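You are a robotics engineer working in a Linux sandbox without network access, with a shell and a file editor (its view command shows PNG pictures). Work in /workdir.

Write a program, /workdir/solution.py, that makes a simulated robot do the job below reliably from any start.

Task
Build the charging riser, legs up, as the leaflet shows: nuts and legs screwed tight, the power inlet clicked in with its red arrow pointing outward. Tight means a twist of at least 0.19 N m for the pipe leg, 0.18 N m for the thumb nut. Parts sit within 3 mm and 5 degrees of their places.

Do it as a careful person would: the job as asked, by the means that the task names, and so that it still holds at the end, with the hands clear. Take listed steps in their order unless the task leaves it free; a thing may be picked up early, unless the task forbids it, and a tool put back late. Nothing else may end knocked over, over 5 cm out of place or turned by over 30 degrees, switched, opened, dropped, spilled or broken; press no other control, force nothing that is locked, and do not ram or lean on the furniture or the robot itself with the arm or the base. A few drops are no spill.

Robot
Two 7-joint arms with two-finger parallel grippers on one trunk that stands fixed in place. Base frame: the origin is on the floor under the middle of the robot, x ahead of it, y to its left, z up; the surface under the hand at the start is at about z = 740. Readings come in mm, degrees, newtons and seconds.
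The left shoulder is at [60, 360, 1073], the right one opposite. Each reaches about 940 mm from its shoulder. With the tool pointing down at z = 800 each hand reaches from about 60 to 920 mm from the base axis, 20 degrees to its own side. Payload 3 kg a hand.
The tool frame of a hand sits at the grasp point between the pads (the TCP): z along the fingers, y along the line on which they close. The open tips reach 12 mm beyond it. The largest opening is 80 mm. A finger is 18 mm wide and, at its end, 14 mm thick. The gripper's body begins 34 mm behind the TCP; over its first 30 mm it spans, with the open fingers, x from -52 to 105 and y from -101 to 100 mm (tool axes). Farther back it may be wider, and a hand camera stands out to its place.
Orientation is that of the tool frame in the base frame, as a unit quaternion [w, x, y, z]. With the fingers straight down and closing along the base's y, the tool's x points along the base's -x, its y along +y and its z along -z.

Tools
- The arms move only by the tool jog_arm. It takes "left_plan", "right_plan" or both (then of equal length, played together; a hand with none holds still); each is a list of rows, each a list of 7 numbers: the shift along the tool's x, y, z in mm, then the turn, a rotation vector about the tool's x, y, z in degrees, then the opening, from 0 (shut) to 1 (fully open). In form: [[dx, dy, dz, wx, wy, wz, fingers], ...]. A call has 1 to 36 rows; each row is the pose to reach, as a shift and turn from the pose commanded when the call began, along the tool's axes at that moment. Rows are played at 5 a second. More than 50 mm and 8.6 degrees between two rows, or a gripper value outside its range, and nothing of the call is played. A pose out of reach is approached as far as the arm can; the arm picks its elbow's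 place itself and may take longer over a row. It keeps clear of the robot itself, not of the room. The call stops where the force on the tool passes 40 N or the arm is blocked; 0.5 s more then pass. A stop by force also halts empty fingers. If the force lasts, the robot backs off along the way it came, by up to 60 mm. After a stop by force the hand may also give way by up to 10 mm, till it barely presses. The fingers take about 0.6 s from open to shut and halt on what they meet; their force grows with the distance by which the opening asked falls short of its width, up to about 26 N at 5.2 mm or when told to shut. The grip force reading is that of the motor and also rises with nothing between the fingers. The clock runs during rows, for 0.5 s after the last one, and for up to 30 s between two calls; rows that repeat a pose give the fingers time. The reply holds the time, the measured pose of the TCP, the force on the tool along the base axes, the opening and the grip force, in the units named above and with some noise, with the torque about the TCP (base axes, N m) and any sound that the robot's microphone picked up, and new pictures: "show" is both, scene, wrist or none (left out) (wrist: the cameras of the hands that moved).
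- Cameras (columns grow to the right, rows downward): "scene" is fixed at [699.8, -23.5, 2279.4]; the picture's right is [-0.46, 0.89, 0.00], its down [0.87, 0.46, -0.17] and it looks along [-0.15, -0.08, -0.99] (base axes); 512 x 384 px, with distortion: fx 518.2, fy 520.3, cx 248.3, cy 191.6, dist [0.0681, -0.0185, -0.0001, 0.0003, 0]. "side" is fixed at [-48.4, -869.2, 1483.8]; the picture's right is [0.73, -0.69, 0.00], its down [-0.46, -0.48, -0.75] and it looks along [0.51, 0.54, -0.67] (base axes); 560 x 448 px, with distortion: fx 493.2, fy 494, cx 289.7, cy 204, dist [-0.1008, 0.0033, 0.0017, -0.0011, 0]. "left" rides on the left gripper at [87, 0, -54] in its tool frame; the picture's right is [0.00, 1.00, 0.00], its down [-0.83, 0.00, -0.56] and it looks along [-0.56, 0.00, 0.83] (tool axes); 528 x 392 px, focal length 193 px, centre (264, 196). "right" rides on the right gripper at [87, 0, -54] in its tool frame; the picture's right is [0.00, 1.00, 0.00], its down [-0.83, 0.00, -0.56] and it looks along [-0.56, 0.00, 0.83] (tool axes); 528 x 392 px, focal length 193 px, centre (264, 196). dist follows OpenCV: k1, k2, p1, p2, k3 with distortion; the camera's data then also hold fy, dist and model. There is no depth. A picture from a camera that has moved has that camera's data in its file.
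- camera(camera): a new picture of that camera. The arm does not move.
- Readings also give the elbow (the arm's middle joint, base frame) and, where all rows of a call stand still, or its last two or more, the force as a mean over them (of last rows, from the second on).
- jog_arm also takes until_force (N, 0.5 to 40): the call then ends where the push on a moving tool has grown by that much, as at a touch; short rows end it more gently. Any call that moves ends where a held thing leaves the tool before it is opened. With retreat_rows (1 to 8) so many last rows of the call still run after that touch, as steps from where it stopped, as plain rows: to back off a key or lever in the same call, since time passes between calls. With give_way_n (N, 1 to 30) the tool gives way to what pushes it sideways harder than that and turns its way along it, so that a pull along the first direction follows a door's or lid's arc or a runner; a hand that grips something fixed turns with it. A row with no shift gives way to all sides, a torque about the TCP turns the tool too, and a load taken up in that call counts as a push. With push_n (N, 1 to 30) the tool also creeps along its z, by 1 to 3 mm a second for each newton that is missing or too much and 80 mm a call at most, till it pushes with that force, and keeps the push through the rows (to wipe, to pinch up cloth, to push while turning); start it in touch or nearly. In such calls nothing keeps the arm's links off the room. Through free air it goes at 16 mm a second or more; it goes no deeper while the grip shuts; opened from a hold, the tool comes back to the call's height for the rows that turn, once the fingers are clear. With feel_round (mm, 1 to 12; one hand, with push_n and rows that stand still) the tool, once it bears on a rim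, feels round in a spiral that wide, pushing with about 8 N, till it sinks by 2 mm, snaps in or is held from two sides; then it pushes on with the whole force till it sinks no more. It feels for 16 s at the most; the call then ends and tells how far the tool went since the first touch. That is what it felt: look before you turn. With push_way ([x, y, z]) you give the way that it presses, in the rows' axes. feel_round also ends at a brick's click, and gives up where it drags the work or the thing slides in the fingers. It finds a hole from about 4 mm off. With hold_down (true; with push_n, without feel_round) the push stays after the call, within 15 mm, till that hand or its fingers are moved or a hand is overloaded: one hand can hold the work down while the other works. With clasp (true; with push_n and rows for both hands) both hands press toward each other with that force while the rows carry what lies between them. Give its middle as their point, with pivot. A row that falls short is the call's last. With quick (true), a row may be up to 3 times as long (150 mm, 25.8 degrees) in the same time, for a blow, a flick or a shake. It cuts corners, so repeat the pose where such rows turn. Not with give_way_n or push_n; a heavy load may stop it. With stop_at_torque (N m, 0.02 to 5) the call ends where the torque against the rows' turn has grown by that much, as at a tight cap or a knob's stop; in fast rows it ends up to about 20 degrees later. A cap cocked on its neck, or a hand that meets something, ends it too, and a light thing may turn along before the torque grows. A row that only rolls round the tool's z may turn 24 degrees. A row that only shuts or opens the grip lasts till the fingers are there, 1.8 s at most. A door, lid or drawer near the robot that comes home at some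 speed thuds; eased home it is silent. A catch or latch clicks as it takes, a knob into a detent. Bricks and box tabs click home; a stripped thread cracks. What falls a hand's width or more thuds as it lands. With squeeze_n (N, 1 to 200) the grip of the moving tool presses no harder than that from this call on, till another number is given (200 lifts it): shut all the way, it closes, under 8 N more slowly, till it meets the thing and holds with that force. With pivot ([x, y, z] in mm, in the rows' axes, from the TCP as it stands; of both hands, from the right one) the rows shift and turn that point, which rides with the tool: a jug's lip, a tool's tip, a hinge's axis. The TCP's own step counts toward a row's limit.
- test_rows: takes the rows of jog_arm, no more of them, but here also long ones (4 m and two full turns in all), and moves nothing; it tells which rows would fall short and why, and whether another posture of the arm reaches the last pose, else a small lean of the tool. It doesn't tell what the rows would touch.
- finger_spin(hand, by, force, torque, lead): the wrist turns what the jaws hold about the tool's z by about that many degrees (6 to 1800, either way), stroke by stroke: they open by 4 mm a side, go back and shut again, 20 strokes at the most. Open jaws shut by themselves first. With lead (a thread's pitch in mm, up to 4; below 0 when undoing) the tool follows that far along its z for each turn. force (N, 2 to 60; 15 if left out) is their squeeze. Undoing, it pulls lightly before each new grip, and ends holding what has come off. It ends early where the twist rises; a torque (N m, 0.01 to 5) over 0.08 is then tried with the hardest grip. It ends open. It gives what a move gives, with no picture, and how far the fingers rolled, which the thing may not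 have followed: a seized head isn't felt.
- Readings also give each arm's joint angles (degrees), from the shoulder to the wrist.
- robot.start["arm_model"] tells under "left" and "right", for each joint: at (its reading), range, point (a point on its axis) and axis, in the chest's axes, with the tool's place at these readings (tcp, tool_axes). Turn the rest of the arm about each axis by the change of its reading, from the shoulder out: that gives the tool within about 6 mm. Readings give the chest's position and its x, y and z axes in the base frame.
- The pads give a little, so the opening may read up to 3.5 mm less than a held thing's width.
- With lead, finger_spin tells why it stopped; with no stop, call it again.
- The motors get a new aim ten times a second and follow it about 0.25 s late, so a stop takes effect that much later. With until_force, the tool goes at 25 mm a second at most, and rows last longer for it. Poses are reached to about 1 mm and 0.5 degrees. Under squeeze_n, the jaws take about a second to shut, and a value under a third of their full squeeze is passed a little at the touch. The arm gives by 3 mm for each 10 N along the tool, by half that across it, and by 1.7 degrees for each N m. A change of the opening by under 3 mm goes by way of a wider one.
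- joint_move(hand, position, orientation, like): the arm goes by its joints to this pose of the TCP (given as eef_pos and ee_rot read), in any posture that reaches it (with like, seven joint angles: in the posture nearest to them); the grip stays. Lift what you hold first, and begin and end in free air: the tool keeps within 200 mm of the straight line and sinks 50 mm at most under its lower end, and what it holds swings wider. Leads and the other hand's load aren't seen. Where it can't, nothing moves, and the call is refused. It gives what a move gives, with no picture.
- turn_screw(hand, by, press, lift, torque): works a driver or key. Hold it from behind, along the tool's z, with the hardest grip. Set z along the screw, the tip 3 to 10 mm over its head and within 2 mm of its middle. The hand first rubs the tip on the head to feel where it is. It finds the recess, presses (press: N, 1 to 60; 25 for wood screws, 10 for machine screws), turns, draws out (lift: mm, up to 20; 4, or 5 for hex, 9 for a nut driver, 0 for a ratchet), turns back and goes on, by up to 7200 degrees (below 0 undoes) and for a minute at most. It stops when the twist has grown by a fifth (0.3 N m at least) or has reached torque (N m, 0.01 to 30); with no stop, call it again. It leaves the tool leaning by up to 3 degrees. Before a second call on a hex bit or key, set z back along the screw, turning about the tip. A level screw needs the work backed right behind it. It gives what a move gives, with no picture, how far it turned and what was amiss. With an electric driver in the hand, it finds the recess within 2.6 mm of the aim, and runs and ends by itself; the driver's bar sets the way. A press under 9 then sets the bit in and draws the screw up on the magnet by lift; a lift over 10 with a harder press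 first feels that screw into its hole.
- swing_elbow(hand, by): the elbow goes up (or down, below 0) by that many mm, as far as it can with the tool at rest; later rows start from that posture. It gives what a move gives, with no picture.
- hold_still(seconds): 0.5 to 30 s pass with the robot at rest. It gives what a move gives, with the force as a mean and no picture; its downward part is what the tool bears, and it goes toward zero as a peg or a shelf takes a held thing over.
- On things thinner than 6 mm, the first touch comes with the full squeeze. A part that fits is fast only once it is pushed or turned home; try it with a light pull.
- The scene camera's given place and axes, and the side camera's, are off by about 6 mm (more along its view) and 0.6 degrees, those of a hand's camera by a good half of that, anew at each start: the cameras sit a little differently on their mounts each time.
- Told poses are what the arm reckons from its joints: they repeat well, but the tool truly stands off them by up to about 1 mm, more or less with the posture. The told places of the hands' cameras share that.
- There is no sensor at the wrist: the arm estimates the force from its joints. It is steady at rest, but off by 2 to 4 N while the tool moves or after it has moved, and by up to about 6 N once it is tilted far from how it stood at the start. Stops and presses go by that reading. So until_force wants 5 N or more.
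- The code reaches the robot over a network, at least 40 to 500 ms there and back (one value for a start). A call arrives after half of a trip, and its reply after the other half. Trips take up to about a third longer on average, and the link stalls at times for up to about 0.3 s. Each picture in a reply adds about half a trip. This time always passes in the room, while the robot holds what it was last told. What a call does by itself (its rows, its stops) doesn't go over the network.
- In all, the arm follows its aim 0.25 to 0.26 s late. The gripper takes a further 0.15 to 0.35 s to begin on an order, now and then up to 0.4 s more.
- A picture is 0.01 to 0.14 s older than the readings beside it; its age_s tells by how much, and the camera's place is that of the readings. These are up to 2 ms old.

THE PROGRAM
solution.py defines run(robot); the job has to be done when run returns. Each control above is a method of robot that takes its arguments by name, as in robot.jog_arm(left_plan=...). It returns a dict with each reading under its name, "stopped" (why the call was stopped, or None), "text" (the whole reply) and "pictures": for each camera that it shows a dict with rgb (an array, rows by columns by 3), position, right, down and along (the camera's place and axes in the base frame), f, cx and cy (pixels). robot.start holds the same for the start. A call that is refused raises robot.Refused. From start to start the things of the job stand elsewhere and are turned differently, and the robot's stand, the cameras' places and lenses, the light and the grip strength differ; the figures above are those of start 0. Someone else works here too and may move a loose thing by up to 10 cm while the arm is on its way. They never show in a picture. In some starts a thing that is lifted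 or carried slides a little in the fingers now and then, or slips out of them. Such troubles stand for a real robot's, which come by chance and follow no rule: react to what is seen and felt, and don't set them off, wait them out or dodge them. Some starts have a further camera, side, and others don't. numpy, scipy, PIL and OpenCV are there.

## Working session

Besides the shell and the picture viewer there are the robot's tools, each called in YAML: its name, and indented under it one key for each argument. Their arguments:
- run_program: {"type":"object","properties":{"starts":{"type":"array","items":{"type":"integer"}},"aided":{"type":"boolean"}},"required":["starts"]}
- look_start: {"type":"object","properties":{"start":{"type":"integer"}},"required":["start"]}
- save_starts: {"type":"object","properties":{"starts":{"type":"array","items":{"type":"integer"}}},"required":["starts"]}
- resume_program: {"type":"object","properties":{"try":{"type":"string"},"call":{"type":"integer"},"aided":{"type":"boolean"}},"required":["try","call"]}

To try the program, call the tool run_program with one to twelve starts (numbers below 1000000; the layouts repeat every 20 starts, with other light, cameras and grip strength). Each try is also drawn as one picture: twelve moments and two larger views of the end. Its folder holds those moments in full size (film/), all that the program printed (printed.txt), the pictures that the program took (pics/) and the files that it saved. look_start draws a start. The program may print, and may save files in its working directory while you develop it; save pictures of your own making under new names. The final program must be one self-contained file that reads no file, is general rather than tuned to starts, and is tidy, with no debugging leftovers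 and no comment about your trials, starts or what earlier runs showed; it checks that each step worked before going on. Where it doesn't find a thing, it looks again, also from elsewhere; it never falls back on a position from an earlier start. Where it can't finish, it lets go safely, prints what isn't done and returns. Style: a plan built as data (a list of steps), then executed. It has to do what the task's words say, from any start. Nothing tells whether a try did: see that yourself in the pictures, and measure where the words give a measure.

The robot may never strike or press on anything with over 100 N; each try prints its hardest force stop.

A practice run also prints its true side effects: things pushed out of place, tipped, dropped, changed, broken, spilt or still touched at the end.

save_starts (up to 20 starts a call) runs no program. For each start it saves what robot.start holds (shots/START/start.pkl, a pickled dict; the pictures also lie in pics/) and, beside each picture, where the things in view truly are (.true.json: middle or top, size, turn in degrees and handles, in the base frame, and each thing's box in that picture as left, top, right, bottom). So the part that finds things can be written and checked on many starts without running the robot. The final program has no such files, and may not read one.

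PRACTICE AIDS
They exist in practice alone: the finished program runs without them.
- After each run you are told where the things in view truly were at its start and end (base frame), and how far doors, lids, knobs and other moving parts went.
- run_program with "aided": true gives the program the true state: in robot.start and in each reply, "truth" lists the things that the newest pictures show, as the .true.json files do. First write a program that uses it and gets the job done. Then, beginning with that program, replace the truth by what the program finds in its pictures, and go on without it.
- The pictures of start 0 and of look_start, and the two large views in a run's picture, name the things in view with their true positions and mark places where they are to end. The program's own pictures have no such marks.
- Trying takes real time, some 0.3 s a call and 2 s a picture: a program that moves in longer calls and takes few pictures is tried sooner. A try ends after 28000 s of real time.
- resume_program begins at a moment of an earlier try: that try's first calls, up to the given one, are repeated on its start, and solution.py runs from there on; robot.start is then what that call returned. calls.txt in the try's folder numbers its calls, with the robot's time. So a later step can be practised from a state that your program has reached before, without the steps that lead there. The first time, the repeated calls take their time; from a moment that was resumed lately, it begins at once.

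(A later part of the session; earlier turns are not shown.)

```bash
cd /workdir && wc -l src/*.py && cat tr.sh && cat build.py && ls runs | tail -20
```

```text
  113 src/a_geometry.py
  108 src/b_kit.py
  290 src/c_vision.py
  234 src/d_arm.py
   27 src/dev.py
  235 src/e_bench.py
   22 src/exp2.py
   32 src/exp3.py
   22 src/exp4.py
   42 src/exp5.py
   23 src/exp6.py
   43 src/exp7.py
   40 src/exp8.py
   31 src/explib.py
  628 src/f_work.py
 1890 total
#!/bin/bash
# tr.sh run start fromstep tostep [notes]
awk "/STEP $3 /{f=1} /STEP $4 /{f=0} f" runs/$1_start$2/trace.txt | sed 's/ j [-0-9 ]*/ /; s/  */ /g; s/stopped in row //; s/(.* hand): //' | cut -c1-${W:-200}
import sys,re
final='final' in sys.argv
parts=['a_geometry']+([] if final else ['dev'])+['b_kit','c_vision','d_arm','e_bench','f_work']+[a for a in sys.argv[1:] if a.startswith('exp')]
s=''.join(open(f'/workdir/src/{p}.py').read() for p in parts)
if final: s=''.join(l for l in s.splitlines(True) if '#DEV' not in l)
compile(s,'solution.py','exec')
open('/workdir/solution.py','w').write(s);print(len(s.splitlines()),'lines')
013_start32
013_start33
013_start36
013_start38
013_start39
014_start30
015_start30
016_start30
017_start30
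018_start42
018_start45
018_start48
019_start40
019_start41
019_start43
019_start44
019_start46
019_start47
019_start49
019_start50
```

```bash
cd /workdir && cat src/a_geometry.py src/b_kit.py src/dev.py
```

```text
"""Builds the charging riser, legs up, in the order of its leaflet.

Everything is found with the hand cameras, which are first calibrated on the board.
Lengths are in mm and angles in degrees; poses are 4 x 4 matrices.
"""
import contextlib
import copy
import itertools
import re
from dataclasses import dataclass, field, replace
from functools import cache, cached_property, lru_cache

import cv2
import numpy as np
from scipy.optimize import least_squares
from scipy.spatial import ConvexHull
from scipy.spatial.transform import Rotation


class Trouble(Exception):
    """Something did not go as planned."""


class Shortfall(Trouble):
    """An arm did not get where it was sent."""


class Stuck(Trouble):
    """Trouble that trying again will not mend."""


# ---------------------------------------------------------------- geometry

ALL_AXES = X, Y, Z, RX, RY, RZ = list(range(6))
inv, norm = np.linalg.inv, np.linalg.norm


def pose_of(x=0.0, y=0.0, z=0.0, rx=0.0, ry=0.0, rz=0.0):
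    """The pose given by a shift and a rotation vector."""
    pose = np.eye(4)
    pose[:3, :3] = cv2.Rodrigues(np.radians([rx, ry, rz]))[0]
    pose[:3, 3] = x, y, z
    return pose


def pose_from(position, axes):
    return pose_of(*position, *Rotation.from_matrix(np.transpose(axes)).as_rotvec(degrees=True))


def vector_of(pose):
    return np.r_[pose[:3, 3], Rotation.from_matrix(pose[:3, :3]).as_rotvec(degrees=True)]


def apply(pose, points):
    return np.asarray(points, float) @ pose[:3, :3].T + pose[:3, 3]


def raised(pose, height):
    return pose_of(z=height) @ pose


def at_height(pose, z):
    return raised(pose, z - pose[2, 3])


def yaw_of(pose):
    return np.degrees(np.arctan2(pose[1, 0], pose[0, 0]))


def tilt_of(pose):
    return np.degrees(np.arccos(np.clip(pose[2, 2], -1, 1)))


def lean_of(tool):
    return 180 - tilt_of(tool)


def wrapped(angle, period=360):
    return (angle + period / 2) % period - period / 2


def ring(radius, z, count=32):
    angle = np.linspace(0, 2 * np.pi, count, endpoint=False)
    return np.c_[radius * np.cos(angle), radius * np.sin(angle), np.full(count, z)]


def lathe(*profile):
    """The corners of a convex turned body, from (radius, z) pairs."""
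    return np.vstack([ring(radius, z) for radius, z in profile])


def block(length, width, height, radius):
    """The corners of a block with rounded upright edges that stands on the origin."""
    middles = itertools.product(*[(radius - side / 2, side / 2 - radius) for side in (length, width)], (0, height))
    return np.vstack([ring(radius, 0, 12) + middle for middle in middles])


def grid(*axes):
    return np.stack(np.meshgrid(*axes, indexing="ij"), -1).reshape(-1, len(axes)).astype(float)


def rectangle(x0, x1, y0, y1):
    return np.array([[x1, y1], [x0, y1], [x0, y0], [x1, y0]], float)


def skin(solid, spacing):
    """Points all over the surface of a convex solid."""
    points = []
    for first, second, third in solid[ConvexHull(solid).simplices]:
        parts = grid(*[np.linspace(0, 1, int(2 * norm(end - first) / spacing) + 2) for end in (second, third)])
        points.append(first + parts[parts.sum(1) < 1.001] @ [second - first, third - first])
    points = np.vstack([solid, *points])
    return points[np.unique((points / spacing).round(), axis=0, return_index=True)[1]]


# ---------------------------------------------------------------- the kit

@dataclass(eq=False)
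class Shape:
    """What a camera sees of a thing: the outlines of convex solids, and closed curves on its top and underside."""
    solids: list
    marks: list
    under_marks: list = ()
    bright_inside: bool = False


@dataclass(eq=False)
class Kind:
    """A kind of part. Its frame sits in the middle of its underside."""
    name: str
    shape: Shape
    shade: str          # its colour beside the table's
    core: tuple         # height and radius of a level disc by whose colour it is spotted from above
    symmetry: int       # the turn after which it is the same again, 0 if it is round
    hub: float          # height at which the fingers take it
    grip: float         # height of the grasp point
    waist: float = 0    # diameter at the hub, if it is round
    tilts: tuple = (0, 22, 45, 68, 90, 112, 180)    # those that are looked for once it has fallen
    fine_print: list = ()   # curves on its top that show only from nearby

    def __post_init__(self):
        self.corners = np.vstack(self.shape.solids)
        self.radius, self.height = norm(self.corners[:, :2], axis=1).max(), self.corners[:, 2].max()
        self.middle = np.array([0, 0, self.height / 2])
        self.size = norm(self.corners - self.middle, axis=1).max()
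        self.skin = np.vstack([skin(solid, 6) for solid in self.shape.solids])
        self.close_up = replace(self.shape, marks=[*self.shape.marks, *self.fine_print])
        self.core_shade = "bore" if self.height > 4 * self.radius else self.shade

    def attitudes(self, tilt):
        """The ways in which it can lie with this tilt, as poses that have its middle at the origin."""
        yaws = np.arange(0, 360 if tilt % 180 else self.symmetry or 1, min(22.5, 600 / self.size))
        spins = range(0, self.symmetry, 90) if tilt % 180 and self.symmetry else [0]
        return [pose_of(rz=yaw) @ pose_of(ry=tilt) @ pose_of(*-self.middle, rz=spin) for yaw in yaws for spin in spins]


def level(corners, z=0.0):
    return np.c_[corners, np.full(len(corners), z)]


TABLE_HEIGHT = 740      # roughly; the board gives it exactly
BOARD_HEIGHT, RACK_HEIGHT, BATTEN_HEIGHT = 30, 20, 12
POCKET = np.array([(46.05, -13.6), (26, -13.6), (26, -26), (-26, -26), (-26, -13.6), (-46.05, -13.6)])
BOARD = Shape([], [level(rectangle(-97, 97, -210, 210)), level(rectangle(-91.2, -65.7, -17.9, 17.9)[::-1]),
                   *[level(np.r_[POCKET, -POCKET] + (0, y)) for y in (-33, 33)]], bright_inside=True)
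SMALL_STUDS = [(0, -82), (0, 82)]
BIG_STUDS = [(52, -160), (-52, -160), (52, 160), (-52, 160)]
BOARD_SOLIDS = [grid((-97, 97), (-210, 210), (-BOARD_HEIGHT, 0)),
                *[lathe((3, 0), (3, 17)) + (*stud, 0) for stud in SMALL_STUDS],
                *[lathe((5, 0), (5, 25)) + (*stud, 0) for stud in BIG_STUDS]]
MAT_SOLIDS = [grid((-112, 112), (-225, 225), (-BOARD_HEIGHT, 4 - BOARD_HEIGHT))]
RACK = Shape([], [level(rectangle(-158, 158, -54, 54))], bright_inside=True)
RACK_SOLIDS = [grid((-158, 158), (-54, 54), (-RACK_HEIGHT, 0)),
               *[lathe((4, 0), (4, 22)) + (x, 31.5, 0) for x in (-117, -39, 39, 117)]]
LEAFLET_OUTLINE = [rectangle(0, 20, -210, 210)]
LEAFLET_SOLIDS = [grid((0.56 * z, 192 - 0.16 * z), (-212, 212), (z, z + 10)) for z in range(0, 260, 10)]
BATTEN_SOLIDS = [grid((-47, 47), (y - 7, y + 7), (-BATTEN_HEIGHT, 0)) for y in (-50, 50)]

COIL = Kind("coil unit", Shape([np.r_[block(48, 48, 15, 3), block(49.8, 49.8, 13, 4) + (0, 0, 1)]], []),
            "dark", (10, 23), symmetry=90, hub=7.5, grip=17.5, fine_print=[ring(7.2, 15), ring(14.4, 15)])
FOAM = Kind("foam pad", Shape([np.r_[block(48, 48, 9, 1), block(49, 49, 8, 1) + (0, 0, 0.5)]], []),
            "blue", (6, 21), symmetry=90, hub=4.5, grip=14.5, tilts=(0, 22, 45, 68))
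INLET = Kind("power inlet", Shape([block(24, 34, 27, 1)], [level([(-6.5, 0), (5, -6), (5, 6)], 27)]),
             "white", (15, 12), symmetry=360, hub=13.5, grip=28.5)
PLATE = Kind("cover plate", Shape([block(54, 200, 5, 1)], [ring(3.8, 5) + (*stud, 0) for stud in SMALL_STUDS]),
             "white", (5, 26), symmetry=180, hub=2.5, grip=11, tilts=(0, 12, 24))
NUT = Kind("thumb nut", Shape([lathe((13.3, 4.7), (13.9, 5.5), (13.9, 14.3), (13.2, 15.2)), lathe((7.3, 0), (7.3, 4.7))],
                              [ring(2.5, 15.2), ring(13.2, 15.2)], [ring(2.5, 0), ring(7.3, 0), ring(13.3, 4.7)]),
           "gold", (13, 12.5), symmetry=0, hub=9.5, grip=15.5, waist=27.5)
FLANGE = Kind("flange", Shape([lathe((30, 0), (36, 2.7)), lathe((19, 8), (19, 18.5), (17.5, 20))],
                              [ring(15.2, 19.2)]),
              "gold", (4, 33), symmetry=0, hub=14, grip=21, waist=38, tilts=(0, 22, 45, 68))
LEG = Kind("pipe leg", Shape([lathe((13.35, 0), (13.35, 114.3), (12.7, 115))], [ring(10.3, 114.2)], [ring(4.5, 0)]),
           "gold", (114, 9), symmetry=0, hub=95, grip=101, waist=26.7)
GLIDE = Kind("foot glide", Shape([lathe((8.5, 0), (9.7, 3), (9.7, 14)), lathe((14.75, 14), (14.75, 24.5), (8, 27.5))], []),
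             "dark", (17, 13), symmetry=0, hub=19.25, grip=26, waist=29.5)


@dataclass
class Step:
    """One part and how it goes into its seat. Heights count from the seat."""
    kind: Kind
    seat: tuple             # in the board's frame, whose x points away from the inlet's edge
    entry: float            # the height below which the part has to be in line
    rest: float = 0         # the height down to which it slides freely
    push: float = 0         # the force that takes it home from there, in N
    pitch: float = 0        # or the pitch of the thread that does
    slots: bool = False     # the fingers have to go into the board's slots
    clicks: bool = False


PLAN = [
    *[Step(COIL, (0, y, -23), entry=23, slots=True) for y in (-33, 33)],
    *[Step(FOAM, (0, y, -8), entry=8, slots=True) for y in (-33, 33)],
    Step(INLET, (-78.45, 0, -13.2), entry=13.2, rest=4, push=16, clicks=True),
    Step(PLATE, (0, 0, 0.5), entry=16.5, rest=2),
    *[Step(NUT, (*stud, 5), entry=12.3, rest=6.5, pitch=1) for stud in SMALL_STUDS],
    *[Step(FLANGE, (*stud, 0), entry=25) for stud in BIG_STUDS],
    *[Step(LEG, (*stud, 5.5), entry=19.5, rest=5, pitch=1.5) for stud in BIG_STUDS],
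    *[Step(GLIDE, (*stud, 106.5), entry=14, rest=12.5, push=20) for stud in BIG_STUDS],
]


import pickle, time, sys
np.set_printoptions(precision=2, suppress=True, linewidth=220)
TRACE = open("trace.txt", "w")
VIEWS = open("views.pkl", "wb")
NCALL = [0, 0]
def note(*a):
    print("##", *a, file=TRACE, flush=True)
def trace_call(arm, control, arguments, reply):
    NCALL[0] += 1
    extra = [l.replace("the commanded pose now lies on the row's line, as far along as the tool got", "").replace("the force on the tool changed by as much as was asked", "TOUCH").replace("the commanded pose is now the measured one", "") for l in reply["text"].split("\n") if not l.startswith(("left_", "right_", "chest", "time_s", "left joints", "right joints", "stops so far"))]
    args = {("n" if k.endswith("plan") else k): (len(v) if k.endswith("plan") else v) for k, v in arguments.items() if k not in ("position", "orientation", "like", "hand", "camera")}
    e = vector_of(arm.pose @ inv(FINGERS_DOWN))
    print(NCALL[0], reply["time_s"], arm.side[0], control[:3], " ".join(f"{k[:5]}={v}" for k, v in args.items()), *e[:3].round(1), "y%.1f t%.1f" % (yaw_of(arm.pose @ inv(FINGERS_DOWN)), 180 - tilt_of(arm.pose)), "F", *arm.force.round().astype(int), "tw%.2f" % arm.twist, "o%.1f" % arm.opening, "j", *arm.joints.round().astype(int), *extra, file=TRACE, flush=True)
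def log_view(arm, reply):
    NCALL[0] += 1
    picture, truth = reply["pictures"][arm.side], reply.get("truth")
    why = sys._getframe(2).f_code.co_name
    print(NCALL[0], "view", NCALL[1], why, file=TRACE, flush=True)
    pickle.dump(dict(n=NCALL[1], call=NCALL[0], why=why, side=arm.side, picture=picture, truth=truth, mount=arm.camera.mount, colour=arm.camera.table_colour, tool=arm.pose, opening=arm.opening, load=arm.load and (arm.load.kind.name, arm.load.pose)), VIEWS); VIEWS.flush()
    NCALL[1] += 1
def resumed(robot):
    for side in ("left", "right"):
        robot.start.setdefault("pictures", {})[side] = robot.camera(camera=side)["pictures"][side]
    if "arm_model" not in robot.start:
        robot.start["arm_model"] = {'left': {'at': [29.81, -5.07, 4.46, 128.45, 0.5, 56.62, 34.01], 'range': [[-164.0, 164.0], [-99.0, 99.0], [-164.0, 164.0], [6.0, 174.0], [-164.0, 164.0], [-33.0, 179.0], [-209.0, 119.0]], 'point': [[60.0, 360.0, 0.0], [60.0, 360.0, 0.0], [35.8, 373.9, 314.8], [103.7, 327.6, 322.0], [406.7, 122.4, 179.5], [406.7, 122.4, 179.5], [479.7, 73.2, 72.5]], 'axis': [[0.0, 0.0, -1.0], [0.4971, 0.8677, 0.0], [0.0766, -0.0439, -0.9961], [0.5629, 0.8265, 0.0069], [-0.6922, 0.4668, 0.5505], [0.5589, 0.8292, -0.0004], [0.0005, 0.0001, 1.0]], 'slides': [False, False, False, False, False, False, False], 'tcp': [479.6, 73.2, -27.5], 'tool_axes': [[-1.0, -0.0005, 0.0005], [-0.0005, 1.0, -0.0001], [-0.0005, -0.0001, -1.0]]}, 'right': {'at': [-12.02, -8.19, 0.67, 136.19, 0.12, 51.94, -11.37], 'range': [[-164.0, 164.0], [-99.0, 99.0], [-164.0, 164.0], [6.0, 174.0], [-164.0, 164.0], [-33.0, 179.0], [-209.0, 119.0]], 'point': [[60.0, -360.0, 0.0], [60.0, -360.0, 0.0], [16.0, -350.6, 312.8], [96.1, -366.7, 324.5], [442.5, -436.5, 153.1], [442.5, -436.5, 153.1], [528.8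, -454.0, 46.2]], 'axis': [[0.0, 0.0, 1.0], [0.2082, 0.9781, 0.0], [-0.1393, 0.0296, 0.9898], [0.1968, 0.9804, -0.0017], [0.7724, -0.1561, -0.6157], [0.1981, 0.9802, 0.0], [0.001, -0.0002, -1.0]], 'slides': [False, False, False, False, False, False, False], 'tcp': [528.9, -454.0, -53.8], 'tool_axes': [[-1.0, 0.001, -0.001], [0.001, 1.0, -0.0002], [0.001, -0.0002, -1.0]]}}
```

```bash
cd /workdir && cat src/f_work.py
```

```text
# ---------------------------------------------------------------- planning

HIGH, LOW = 110, 45     # heights over a grasp from which the hand looks at the part
MOST_LEAN = 50          # of the hand in picking up
REGRASP_COST = 30       # in degrees of lean, as all costs of grasps are


@dataclass
class Grasp:
    arm: Arm
    part: Part
    hold: np.ndarray        # the tool's pose in the part's frame
    opening: float          # on the way down
    direct: bool            # whether it also reaches the seat
    cost: float

    @property
    def tool(self):
        return self.part.pose @ self.hold


def hold_of(kind, turn=0, lean=0):
    return pose_of(z=kind.hub, rz=turn) @ pose_of(ry=lean) @ pose_of(z=kind.grip - kind.hub) @ FINGERS_DOWN


def width_between(kind, hold):
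    return kind.waist or np.ptp(kind.corners @ hold[:3, 1])


def is_snagged(kind, hold):
    """Whether the part itself is in the way of the fingers or of the palm."""
    x, y, z = apply(inv(hold), kind.skin).T
    return z.min() < -PALM or ((abs(x) < 10) & (abs(y) > width_between(kind, hold) / 2 + 2) & (z < TIPS)).any()


def placings(arm, hold, place, step=None):
    """The tool poses within reach that put a part, held like this, at the place."""
    period = step.kind.symmetry if step and step.kind.symmetry else 20
    tools = [place @ pose_of(rz=turn) @ hold for turn in range(0, 360, period)]
    return [tool for tool in tools
            if not (step and step.slots and abs(tool[:3, 1] @ place[:3, 0]) < 0.7) and arm.linkage.reaches(tool)]


def rate_grasp(arm, part, hold, direct, relief):
    """The grasp with this hold, drawn back a little if that frees the fingers. None if it cannot be made."""
    kind, tool, linkage = part.kind, part.pose @ hold, arm.linkage
    if lean_of(tool) > MOST_LEAN or abs(tool[2, 1]) > (0.6 if kind.symmetry else 0.3) or is_snagged(kind, hold):
        return None
    if not (linkage.reaches(tool) and linkage.reaches(raised(tool, HIGH))):
        return None
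    width, options = width_between(kind, hold), []
    for back, gap in itertools.product((0, 2.5, 5), (18, 8)):
        room = relief.elbow_room(linkage.body(tool, width, width + gap) - back * tool[:3, 2])
        options.append((80 / (room + gap / 8) + 6 * back if room > 0 else 110 - room + 3 * back, back, gap))
    cost, back, gap = min(options)
    failures = sum(1 + 2 * (other.arm is arm) + 2 * np.allclose(other.hold[:3, :3], hold[:3, :3], atol=0.3)
                   for other in part.failed)
    cost += (REGRASP_COST * (not direct) + 8 * failures + 60 * abs(tool[2, 1]) + lean_of(tool) / 5
             + 3 * ((linkage.posture(tool)[6] - WRIST_MIDDLE) / WRIST_SPAN) ** 2
             + 20 * (linkage.bearing(tool) * arm.outward < -60))
    return Grasp(arm, part, hold @ pose_of(z=-back), width + gap, direct, cost)


def best_grasp(arms, bench, parts, step):
    """The best grasp for one of the parts, or None. The first arm is preferred."""
    kind, seat, best = step.kind, bench.seat(step), None
    turns = {0: range(0, 360, 15), 180: (90, 270)}.get(kind.symmetry, range(0, 360, 90))
    reliefs = {part: bench.relief(without=part) for part in parts}

    @cache
    def can_seat(arm, turn):
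        return bool(placings(arm, hold_of(kind, turn), seat, step))

    for lean in sorted(range(-174, 180, 6), key=abs):
        if best and best.cost < abs(lean) + REGRASP_COST:
            break
        for arm, part, turn in itertools.product(arms, parts, turns):
            direct = not lean and tilt_of(part.pose) < 1 and can_seat(arm, turn if kind.symmetry else 0)
            grasp = rate_grasp(arm, part, hold_of(kind, turn, lean), direct, reliefs[part])
            if grasp:
                grasp.cost += abs(lean) + 3 * (arm is not arms[0]) + norm((part.pose - seat)[:2, 3]) / 200
                best = grasp if not best or grasp.cost < best.cost else best
    return best


def most_upright(load, opening):
    """The pose of a held part over the origin in which it is as upright as the floor lets the hand make it."""
    hold, fingers = inv(load.pose), fingers_skin(opening)
    for turn in sorted(range(-180, 180, 3), key=abs):
        pose = pose_of(0, 0, 0, *hold[:3, 1] * turn)
        pose = raised(pose, -apply(pose, load.kind.corners)[:, 2].min())
        tool = pose @ hold
        fall = max(0, 6 - apply(tool, HAND_SKIN)[:, 2].min(), 1 - apply(tool, fingers)[:, 2].min())
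        topples = tilt_of(pose) > 7 and apply(pose, load.kind.middle)[2] > load.kind.radius + 10
        if fall < 4 + abs(turn) / 14 and lean_of(tool) < 80 and not topples:
            break
    return raised(pose, fall)


def resting_places(arms, bench, step):
    """Level poses on the table at which the first arm has room to put its load down, the handiest first."""
    arm, relief = arms[0], bench.relief()
    attitude = most_upright(arm.load, arm.opening)
    hold, may_roll = attitude @ inv(arm.load.pose), tilt_of(attitude) > 1
    takers = [other for other in arms if placings(other, hold_of(step.kind), bench.seat(step))]

    def cost(spot):
        place, room, depth = spot
        strain = sum(max(0, abs(norm((place - user.linkage.shoulder)[:2]) - 560) - 170) for user in {arm, *takers[:1]})
        walled = relief.headroom(ring(110, 45) + place, 20) < 0
        return (2 * strain + 40 * walled + 3000 / min(room, 45) + norm(place - arm.pose[:3, 3]) / 10
                - may_roll * min(depth, 80) / 2)

    def room_for(tool):
        body = arm.body(raised(tool, 3), arm.opening, arm.opening + 14)
        return relief.elbow_room(body) - abs(arm.roll_to(tool)) / 100

    places = []
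    for place, _, _ in sorted(bench.free_spots(step.kind), key=cost):
        if all(norm(place - other) > 45 for other in places):
            places.append(place)
            tools = []
            for tool in sorted(placings(arm, hold, pose_of(*place)), key=room_for, reverse=True):
                if room_for(tool) > 8 and all(tool[:3, 1] @ other[:3, 1] < 0.6 for other in tools):
                    tools.append(tool)
                    yield tool @ inv(hold)
                    if not (may_roll or step.kind.symmetry):
                        break


# ---------------------------------------------------------------- the work

ATTEMPTS = 12           # for one step
PRESS = 27              # N, with the fingertips
PROBES = [(0, 0, 0), *ring(1.1, 0, 6), *ring(2.2, 0, 10)]     # shifts with which a seat is felt for
TIGHT = 0.26            # N m
FINAL_TURN = 24         # with all the twist that the fingers have, as the torque reading is coarse


class Assembler:
    def __init__(self, robot):
        self.arms = [Arm(robot, "left"), Arm(robot, "right")]      # the first is at work, the other keeps away
        self.bench = None
        self.taken_from = None
        self.flaws = []

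    @property
    def arm(self):
        return self.arms[0]

    # -------- moving about

    def use(self, arm):
        """Makes this the arm at work."""
        for other in self.arms:
            if other is not arm and norm((other.pose - other.rest)[:3, 3]) > 30:
                self.travel(other.rest, 80, other)
        self.arms.sort(key=lambda other: other is not arm)

    def travel(self, goal, jaws=None, arm=None):
        """Takes the hand up, across and down to the goal, no higher than the things on the way require."""
        arm = arm or self.arm
        arm.raise_elbow()
        if arm.linkage.posture(goal) is None:
            raise Trouble(f"a place is beyond the {arm.side} arm's reach")
        height = max(arm.aim[2, 3], goal[2, 3])
        if self.bench:
            relief = self.bench.relief()
            for pose in line(arm.aim, goal, 12, arm.roll_to(goal))[:-1]:
                body = arm.body(pose, arm.opening, jaws or arm.opening)
                height = max(height, pose[2, 3] + 12 - relief.headroom(body, 12))
        twisted = abs(arm.joints - arm.usual_joints).max() > 75 and norm((goal - arm.aim)[:2, 3]) > 60 and not arm.load
        if twisted or arm.tangled:
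            height = max(height + 50, TABLE_HEIGHT + 240 + (arm.load.kind.grip if arm.load else 0))
            arm.untangle(at_height(goal, height))
        start, end = at_height(arm.aim, height), at_height(goal, height)
        ascent = line(arm.aim, start) + [start] if abs(height - arm.aim[2, 3]) > 1 else []
        arm.follow(ascent + line(start, end, roll=arm.roll_to(goal)) + [end], jaws)
        if height > goal[2, 3] + 0.1:
            arm.move(goal)

    def cleared(self, arm, pose):
        """The pose, raised as far as the open hand needs to keep off everything."""
        return raised(pose, max(0, 10 - self.bench.relief().headroom(arm.body(pose, 80), 12))) if self.bench else pose

    def look_from(self, goal):
        """A picture from the goal, or from as near it as the arm reaches."""
        for back in range(0, 300, 20):
            pose = self.cleared(self.arm, pose_of(-back) @ goal)
            if self.arm.linkage.reaches(pose):
                self.travel(pose, 80)
                break
        return self.arm.look()

    def views_round(self, place, height):
        """Pictures of a place from four sides, taken one by one by the arm that gets round it best."""
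        def poses(arm):
            frame = pose_of(*place, rz=arm.linkage.bearing(pose_of(*place)))
            for turn in range(0, 360, 90):
                options = (frame @ pose_of(ry=lean) @ pose_of(z=height, rz=turn) for lean in (0, -20, 20, -40))
                options = (self.cleared(arm, pose @ FINGERS_DOWN) for pose in options)
                yield from itertools.islice(filter(arm.linkage.reaches, options), 1)

        rounds = {arm: list(poses(arm)) for arm in self.arms}
        self.use(max(self.arms, key=lambda arm: sum(1 - lean_of(pose) / 80 for pose in rounds[arm]) + (arm is self.arm)))
        for pose in sorted(rounds[self.arm], key=lambda pose: self.arm.linkage.posture(pose)[6]):
            yield self.look_from(pose)

    # -------- finding things

    def find_board(self):
        for ahead, aside in ((None, None), (480, 200), (400, 330), (620, 200)):
            for arm in self.arms if ahead else []:
                self.travel(pose_of(ahead, aside * arm.outward, TABLE_HEIGHT + 320) @ FINGERS_DOWN, 80, arm)
            views = [arm.look() for arm in self.arms]
            board, score = spot(BOARD.marks, views, pose_of(550, 0, TABLE_HEIGHT + BOARD_HEIGHT), 350, range(-90, 90, 3))
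            if score > 0.25:
                return max((board, board @ pose_of(rz=180)), key=lambda pose: sum(
                    fit(BOARD, [view], pose, ALL_AXES, reaches=(8, 4, 2, 1.5))[1] for view in views))
        raise Trouble("the board is nowhere to be seen")

    def calibrate_camera(self, board):
        """Learns how the camera of the arm at work sits and how it shows the table. Returns the board's pose."""
        side, mount, views = self.arm.outward, self.arm.camera.mount, []
        for height, turn, tip, lean in ((160, 0, 0, -20), (100, -90, 0, -30), (100, -170, 0, 0), (110, -80, -30, 0)):
            place = board[:3, 3] + (-30, 55 * side, height)
            views.append(self.look_from(pose_of(*place, tip * side, lean) @ pose_of(rz=turn * side) @ FINGERS_DOWN))
        board, agreement = calibrate(views, board)
        note("calibrated", vector_of(board), agreement, vector_of(self.arm.camera.mount))  #DEV
        if agreement < 0.7:
            self.arm.camera.mount = mount
            raise Trouble("the pictures of the board do not agree")
        around = grid(range(-200, 180, 10), range(-290, 291, 10), [-BOARD_HEIGHT])
        around = apply(board, around[(abs(around[:, :2]) > (135, 250)).any(1)])
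        colours = [sample(view.rgb, view.pixels(around)[None])[0][view.shows(view.pixels(around))] for view in views]
        self.arm.camera.table_colour = np.median(np.vstack(colours), axis=0)
        return board

    def overviews(self, arm, board, turn=0):
        """Pictures of this arm's side of the table, taken one by one."""
        side = arm.outward
        for x, y in ((-120, 140), (90, 280), (140, 480), (-90, 460)):
            self.use(arm)
            yield self.look_from(pose_of(*board[:3, 3] + (x, y * side, 220), rz=-turn * side) @ FINGERS_DOWN)

    def survey(self):
        """Finds the board, calibrates both cameras on it and looks over the table."""
        for _ in range(3):
            try:
                board, views = self.find_board(), []
                for arm in list(self.arms):
                    self.use(arm)
                    board = self.calibrate_camera(board)
                    views += self.overviews(arm, board)
                self.bench = Bench(board, views)
                note("parts", *[f"\n   {p.kind.name} {vector_of(p.pose)[[0, 1, 2, 5]].round()} {p.score:.2f}" for p in sorted(self.bench.loose, key=lambda p: p.kind.name)])  #DEV
                return
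            except Trouble as trouble:
                print(f"Survey: {trouble}; trying again.")
        raise Stuck("the table could not be surveyed")

    def examine(self, kind, place):
        note("examine", kind.name, place)  #DEV
        self.bench.examine(kind, list(self.views_round(place, LOW + max(kind.height, kind.size))), place)

    def look_for(self, kind, wanted, views):
        """Examines what may be a part of this kind till so many are known, using no more views than it takes."""
        def doubts():
            parts = sorted(self.bench.loose, key=lambda part: -part.score)
            return [part.middle for part in parts if part.kind is kind and part.doubtful]

        def leads():
            yield from doubts()
            for view in views:
                self.bench.notice(view)
                yield from doubts()
                yield from self.bench.strays(kind, view)

        places, tried = leads(), []
        while len(self.bench.stock(kind)) < wanted and (place := next(places, None)) is not None:
            if all(norm(place - other) > 12 for other in tried):
                tried.append(place)
                self.examine(kind, place)

    def look_round(self, step):
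        """Looks for a part that has gone missing: in its seat if the hand is near that, and then round the hand."""
        kind, place, bench = step.kind, self.arm.pose[:3, 3], self.bench
        seat = apply(raised(bench.seat(step), step.rest), kind.middle)
        if norm((place - seat)[:2]) < 60:
            self.examine(kind, seat)
        self.look_for(kind, bench.needed(kind), self.views_round((*place[:2], bench.table), 210))

    def search(self, kind):
        """Looks over the whole table, from ever other sides, till a part of this kind is known."""
        rounds = itertools.product((0, 90, 170), list(self.arms))
        self.look_for(kind, 1, (view for turn, arm in rounds for view in self.overviews(arm, self.bench.board, turn)))
        if not self.bench.stock(kind):
            raise Stuck(f"no {kind.name} is to be seen")

    # -------- picking up
< truncated lines 303-332 >
...f = abs((pose - part.pose)[2, 3]) > 3.5 and pose[2, 3] > self.bench.table
        if not part.examined and (is_off or agreement < 0.55):
            raise Trouble(f"the {kind.name} needs a closer look")

    def pick_up(self, grasp):
        arm, part, kind = grasp.arm, grasp.part, grasp.part.kind
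        self.use(arm)
        part.doubtful = True    # till it is in the hand
        part.failed.append(grasp)
        self.look_at(grasp)
        arm.play(line(arm.aim, grasp.tool @ pose_of(z=-25)))
        if arm.feel_toward(grasp.tool):
            if norm((arm.pose - grasp.tool)[:3, 3]) > 5:
                raise Trouble(f"the hand met something beside the {kind.name}")
            arm.move(arm.aim @ pose_of(z=-1))
        arm.set_jaws(0)
        if abs(arm.opening + 1 - width_between(kind, grasp.hold)) > 3.5:
            raise Trouble(f"the fingers did not close on the {kind.name}")
        self.bench.loose.remove(part)
        self.taken_from = part.pose
        held = arm.pose @ inv(grasp.hold)
        pose = pose_of(rz=yaw_of(held @ inv(part.pose))) @ part.pose
        pose[:2, 3] = held[:2, 3]
        seen, score = fit(kind.shape, [arm.look()], pose, [X], pose_of(rz=yaw_of(arm.pose)), (6, 3, 1.5))
        arm.load = Part(kind, inv(arm.pose) @ (seen if score > 0.4 else pose))
        note("gripped", vector_of(arm.load.pose @ grasp.hold), round(score, 2))  #DEV
        self.draw_out()

    def draw_out(self):
        """Slides a part out from under whatever overhangs it, and lifts it."""
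        arm, relief = self.arm, self.bench.relief()
        top = apply(arm.pose @ arm.load.pose, arm.load.kind.skin)
        top[:, 2] = top[:, 2].max()
        if top[0, 2] < self.bench.table + BATTEN_HEIGHT and relief.headroom(top, 2) < 0:
            body = arm.body(raised(arm.pose, 2), arm.opening)
            shifts = np.vstack([ring(distance, 1, 16) for distance in (12, 20, 28, 36, 44)])
            shift = max(shifts, key=lambda shift: min(4, relief.elbow_room(body + shift)))
            arm.move(pose_of(*shift) @ arm.aim, stride=6)
        arm.move(raised(arm.aim, 30), stride=20)

    # -------- putting down

    def check_load(self):
        """Looks how the part sits in the fingers now, as it may have slid down or turned. Returns the picture."""
        arm, view = self.arm, self.arm.look()
        shape, pose = arm.load.kind.shape, arm.pose @ arm.load.pose
        _, guess = view.match(shape, pose, 12)
        turned, agreement = fit(shape, [view], guess, [X, Y, Z, RY], arm.pose)
        guess = max((raised(pose, -drop) for drop in np.arange(-3, 9, 0.7)), key=lambda at: view.match(shape, at, 0)[0])
        slid, slid_agreement = fit(shape, [view], guess, [Z])
        note("load", vector_of(inv(arm.pose) @ turned @ inv(arm.load.pose)), round(agreement, 2), round((slid - pose)[2, 3], 2), round(slid_agreement, 2), "SLID" * bool(abs(slid - pose)[2, 3] > 1.2), "TURNED" * bool(slid_agreement < 0.55 * agreement))  #DEV
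        if max(agreement, slid_agreement) > 0.4:
            is_turned = slid_agreement < (0.8 if arm.load.kind is PLATE else 0.55) * agreement
            arm.load.pose = inv(arm.pose) @ (turned if is_turned else slid)
        return view

    def let_go(self, gap=14):
        arm = self.arm
        arm.load = None
        arm.set_jaws(arm.opening + gap)
        arm.move(raised(arm.aim, LOW + 10), stride=20)

    def resting_place(self, step):
        """The place on the table from which the held part is best taken up again."""
        attitude, rated = most_upright(self.arm.load, self.arm.opening), []
        for place in itertools.islice(resting_places(self.arms, self.bench, step), 30):
            grasp = best_grasp(self.arms, self.bench, [Part(step.kind, place @ attitude)], step)
            rated.append((grasp.cost if grasp else np.inf, place))
            if rated[-1][0] < 25 + (15 + max(0, tilt_of(attitude) - 30)) * (tilt_of(attitude) > 1):
                break
        return min(rated, key=lambda entry: entry[0])[1] if rated else self.taken_from @ inv(attitude)

    def set_down(self, step):
        """Puts the held part on the table, upright or as nearly so as the hold allows."""
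        arm, place = self.arm, self.resting_place(step)
        self.travel(raised(place, 18) @ most_upright(arm.load, arm.opening) @ inv(arm.load.pose))
        self.check_load()
        target = place @ most_upright(arm.load, arm.opening)
        note("set down", vector_of(target), "tilt", round(tilt_of(target)), "lean", round(lean_of(target @ inv(arm.load.pose))))  #DEV
        arm.play(line(arm.aim, raised(target, 8) @ inv(arm.load.pose)))
        arm.feel_toward(raised(target, -3) @ inv(arm.load.pose))
        may_roll = tilt_of(target) > 1 or lean_of(arm.pose) > 40
        self.bench.record(Part(step.kind, target, doubtful=may_roll))
        self.let_go()
        if may_roll:
            self.look_round(step)

    # -------- seating

    def gap(self, step):
        """How high the held part stands over its seat."""
        return (self.arm.pose @ self.arm.load.pose - self.bench.seat(step))[2, 3]

    def seating_pose(self, step, hold):
        """The handiest pose of the tool that has a part, held like this, in its seat."""
        arm, relief = self.arm, self.bench.relief()

        def worth(tool):
            wound_up = arm.linkage.roll_sign * (arm.linkage.posture(tool)[6] - WRIST_MIDDLE) < 0
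            room = relief.elbow_room(arm.linkage.body(tool))
            return room + 3 * bool(step.pitch and wound_up) - abs(arm.roll_to(tool)) / 100

        tools = placings(arm, hold, self.bench.seat(step), step)
        if not tools:
            raise Trouble(f"the seat is out of reach with the {step.kind.name} held like this")
        return max(tools, key=worth)

    def check_board(self, step):
        """Looks, from over the seat, at the held part and at the board."""
        arm, seat = self.arm, self.bench.seat(step)
        if not self.bench.follow_board(self.check_load(), Part(step.kind, arm.pose @ arm.load.pose)):
            arm.move(raised(arm.aim, 150))
            self.bench.follow_board(arm.look(), Part(step.kind, arm.pose @ arm.load.pose))
        elif norm(self.bench.seat(step) - seat) < 15:
            return
        raise Trouble("the board does not lie as it did")

    def lower_in(self, step):
        """Lines the held part up with its seat and lowers it as far as it slides freely."""
        arm, bench = self.arm, self.bench
        turn = inv(bench.seat(step)) @ self.seating_pose(step, inv(arm.load.pose)) @ arm.load.pose

        def tool_at(height, shift=()):
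            return pose_of(*shift) @ raised(bench.seat(step), height) @ turn @ inv(arm.load.pose)

        for shifts in (PROBES[:7], PROBES):
            self.travel(tool_at(step.entry + 16))
            self.check_board(step)
            for shift in shifts:
                arm.move(tool_at(step.entry + 3, shift), stride=8)
                arm.feel_toward(tool_at(step.rest - 4, shift))
                note("touch gap", round(self.gap(step), 1), "rest", step.rest, "entry", step.entry, np.round(shift, 1))  #DEV
                if self.gap(step) < min(step.rest + 2.5, (step.rest + step.entry) / 2):
                    return
                arm.move(tool_at(step.entry + 3, shift), stride=8)
        raise Trouble(f"the {step.kind.name} does not go into its seat")

    def go_over_seat(self, step):
        """Brings an empty hand over the part that stands in the seat, and returns the pose in which it holds it."""
        hold = raised(hold_of(step.kind), step.rest)
        self.use(max(self.arms, key=lambda arm: bool(placings(arm, hold, self.bench.seat(step), step))))
        tool = self.seating_pose(step, hold)
        self.travel(raised(tool, LOW), width_between(step.kind, hold) + 18)
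        return tool

    def press_home(self, step):
        """Presses on the part with shut fingers, and tells whether it is down and, if it clicks, has clicked."""
        arm, top = self.arm, raised(self.bench.seat(step), step.kind.height)
        home = pose_of(*top[:2, 3], top[2, 3] + TIPS, rz=yaw_of(arm.aim @ FINGERS_DOWN)) @ FINGERS_DOWN
        arm.move(raised(home, step.entry + 25), 0)
        arm.move(raised(home, step.entry + 3))
        arm.feel_toward(raised(home, -3))
        for _ in range(4):
            arm.feel_toward(raised(home, -12), PRESS if step.push else TOUCH)
            gap = (arm.pose - home)[2, 3]
            note("pressed gap", round(gap, 1), arm.sounds)  #DEV
            is_home = -7 < gap < 1 and not (step.clicks and arm.sounds[-1:] not in (["snap"], ["click"]))
            if is_home or not step.push:
                break
        arm.move(raised(home, LOW))
        arm.set_jaws(60)
        return is_home

    def screw_tight(self, step):
        """Turns the gripped part stroke by stroke, and tells whether it has twice withstood the tightening torque."""
        arm, stops, turned = self.arm, 0, 0
        arm.load, width, top = None, arm.opening, arm.pose[2, 3]
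        thread, idle = 360 * step.rest / step.pitch, []
        while turned < thread + 900:
            if turned or arm.wrist_room(1) < 60:
                arm.set_jaws(width + 8)
                arm.play(rolls(arm.aim, arm.wrist_room(-1)))
            angle, before = arm.wrist_room(1), arm.pose
            start = at_height(arm.aim, top - step.pitch * min(thread, turned + angle) / 360)
            idle.append(arm.twist)      # the reading has an offset, and the stop counts from zero at the least
            growth = max(0.05, np.mean(idle) + TIGHT - max(0, arm.twist))
            stopped = arm.play([arm.aim, start] + rolls(start, angle), 0, stop_at_torque=float(growth))
            angle = wrapped(yaw_of(inv(before) @ arm.pose) - 150) + 150
            turned += max(angle, 10)
            note("stroke", round(angle), round(turned), stopped, (arm.pose - self.bench.seat(step))[:2, 3])  #DEV
            stops = stops + 1 if stopped else 0
            if stops >= (2 if turned > thread - 240 else 4) and angle < 60:
                arm.play(rolls(arm.aim, FINAL_TURN, 4))
                return True
        return False

    def take_home(self, step):
        """Screws or presses the part home that stands in its seat, held or not. Tells whether it felt right."""
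        load = self.arm.load
        if load and step.push:
            self.arm.feel_toward(raised(self.arm.aim, -self.gap(step) - 6), step.push)
        is_true = load and norm(apply(load.pose, (0, 0, step.kind.grip))) < 3 and lean_of(load.pose) < 2
        if load and not (step.pitch and is_true):
            self.let_go(8 if step.slots else 14)
        if not load or (step.pitch and not is_true):
            tool = self.go_over_seat(step)
            if step.pitch:
                self.arm.feel_toward(tool)
                self.arm.set_jaws(0)
        if step.pitch:
            is_tight = abs(self.arm.opening + 1 - step.kind.waist) < 3.5 and self.screw_tight(step)
            self.let_go()
            return is_tight
        return self.press_home(step) if step.push or (step.slots and not load) else True

    def looks_seated(self, step):
        kind, view = step.kind, self.arm.look()
        self.bench.follow_board(view)
        seat = self.bench.seat(step)
        pose, agreement = fit(kind.shape, [view], seat, level_axes(kind, seat))
        note("seated?", vector_of(inv(seat) @ pose)[[0, 1, 5]], round(agreement, 2), "colour %.2f" % view.colour_share(kind, seat), "match %.2f" % view.match(kind.shape, seat, 2)[0])  #DEV
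        return (agreement > 0.35 and norm(vector_of(inv(seat) @ pose)) < 3
                and view.match(kind.shape, seat, 2)[0] > 0.3 and view.colour_share(kind, seat) > 0.5)

    def fasten(self, step):
        """Takes the part home, and checks that by touch and by eye."""
        kind, bench = step.kind, self.bench
        felt_right = self.take_home(step)
        if not (self.looks_seated(step) and felt_right):
            note("DOUBT felt", felt_right)  #DEV
            self.look_round(step)
            if bench.take_seated(step):
                is_amiss = step.slots and not felt_right
            else:
                is_amiss = not felt_right or (len(bench.stock(kind)) >= bench.needed(kind) and not step.pitch)
            if is_amiss:
                raise Trouble(f"the {kind.name} is not in its seat")
            self.flaws += [f"a {kind.name} may not be fast"] * (not felt_right)
        bench.fitted.append(Part(kind, bench.seat(step)))
        bench.loose = [part for part in bench.loose if norm(part.middle - bench.fitted[-1].middle) > 15]

    # -------- carrying out the plan

    def bring(self, step):
        """Picks a part up and lowers it into its seat or else sets it down handier. Tells whether it is in."""
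        grasp = self.choose_grasp(step)
        self.pick_up(grasp)
        if grasp.direct:
            self.lower_in(step)
        else:
            self.set_down(step)
        return grasp.direct

    def free_hand(self, step):
        """Takes the hand up after some trouble, and puts down what it holds."""
        arm = self.arm
        if not arm.load and arm.jaws < arm.opening - 5:
            arm.set_jaws(arm.opening + 8)
        if not arm.tangled:
            arm.move(raised(arm.aim, 40), stride=12)
        if arm.load:
            self.set_down(step)

    def carry_out(self, step):
        troubled, second_chances = False, 2
        for _ in range(ATTEMPTS):
            try:
                if troubled:
                    self.free_hand(step)
                    self.look_round(step)
                    troubled = False
                if second_chances and self.bench.take_seated(step):
                    second_chances -= 1
                elif not self.bring(step):
                    continue
                self.fasten(step)
                return
            except Stuck:
                raise
            except Trouble as trouble:
                print(f"Fitting a {step.kind.name}: {trouble}; trying again.")
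                note("TROUBLE", trouble)  #DEV
                troubled = True
        raise Stuck(f"a {step.kind.name} could not be fitted")

    def withdraw(self):
        if self.bench and len(self.bench.fitted) < len(PLAN):
            self.free_hand(PLAN[len(self.bench.fitted)])
        self.use(None)


def run(robot):
    assembler, done = Assembler(robot), 0
    try:
        assembler.survey()
        for step in PLAN:
            note("STEP", done, step.kind.name, step.seat)  #DEV
            assembler.carry_out(step)
            done += 1
    except Trouble as trouble:
        print(f"Stopped: {trouble}. Not fitted: {', '.join(step.kind.name for step in PLAN[done:])}.")
    else:
        print(f"All parts are fitted, but {' and '.join(assembler.flaws)}." if assembler.flaws else "The riser is built.")
    try:
        assembler.withdraw()
    except Trouble as trouble:
        print(f"The hands could not be withdrawn: {trouble}.")
```

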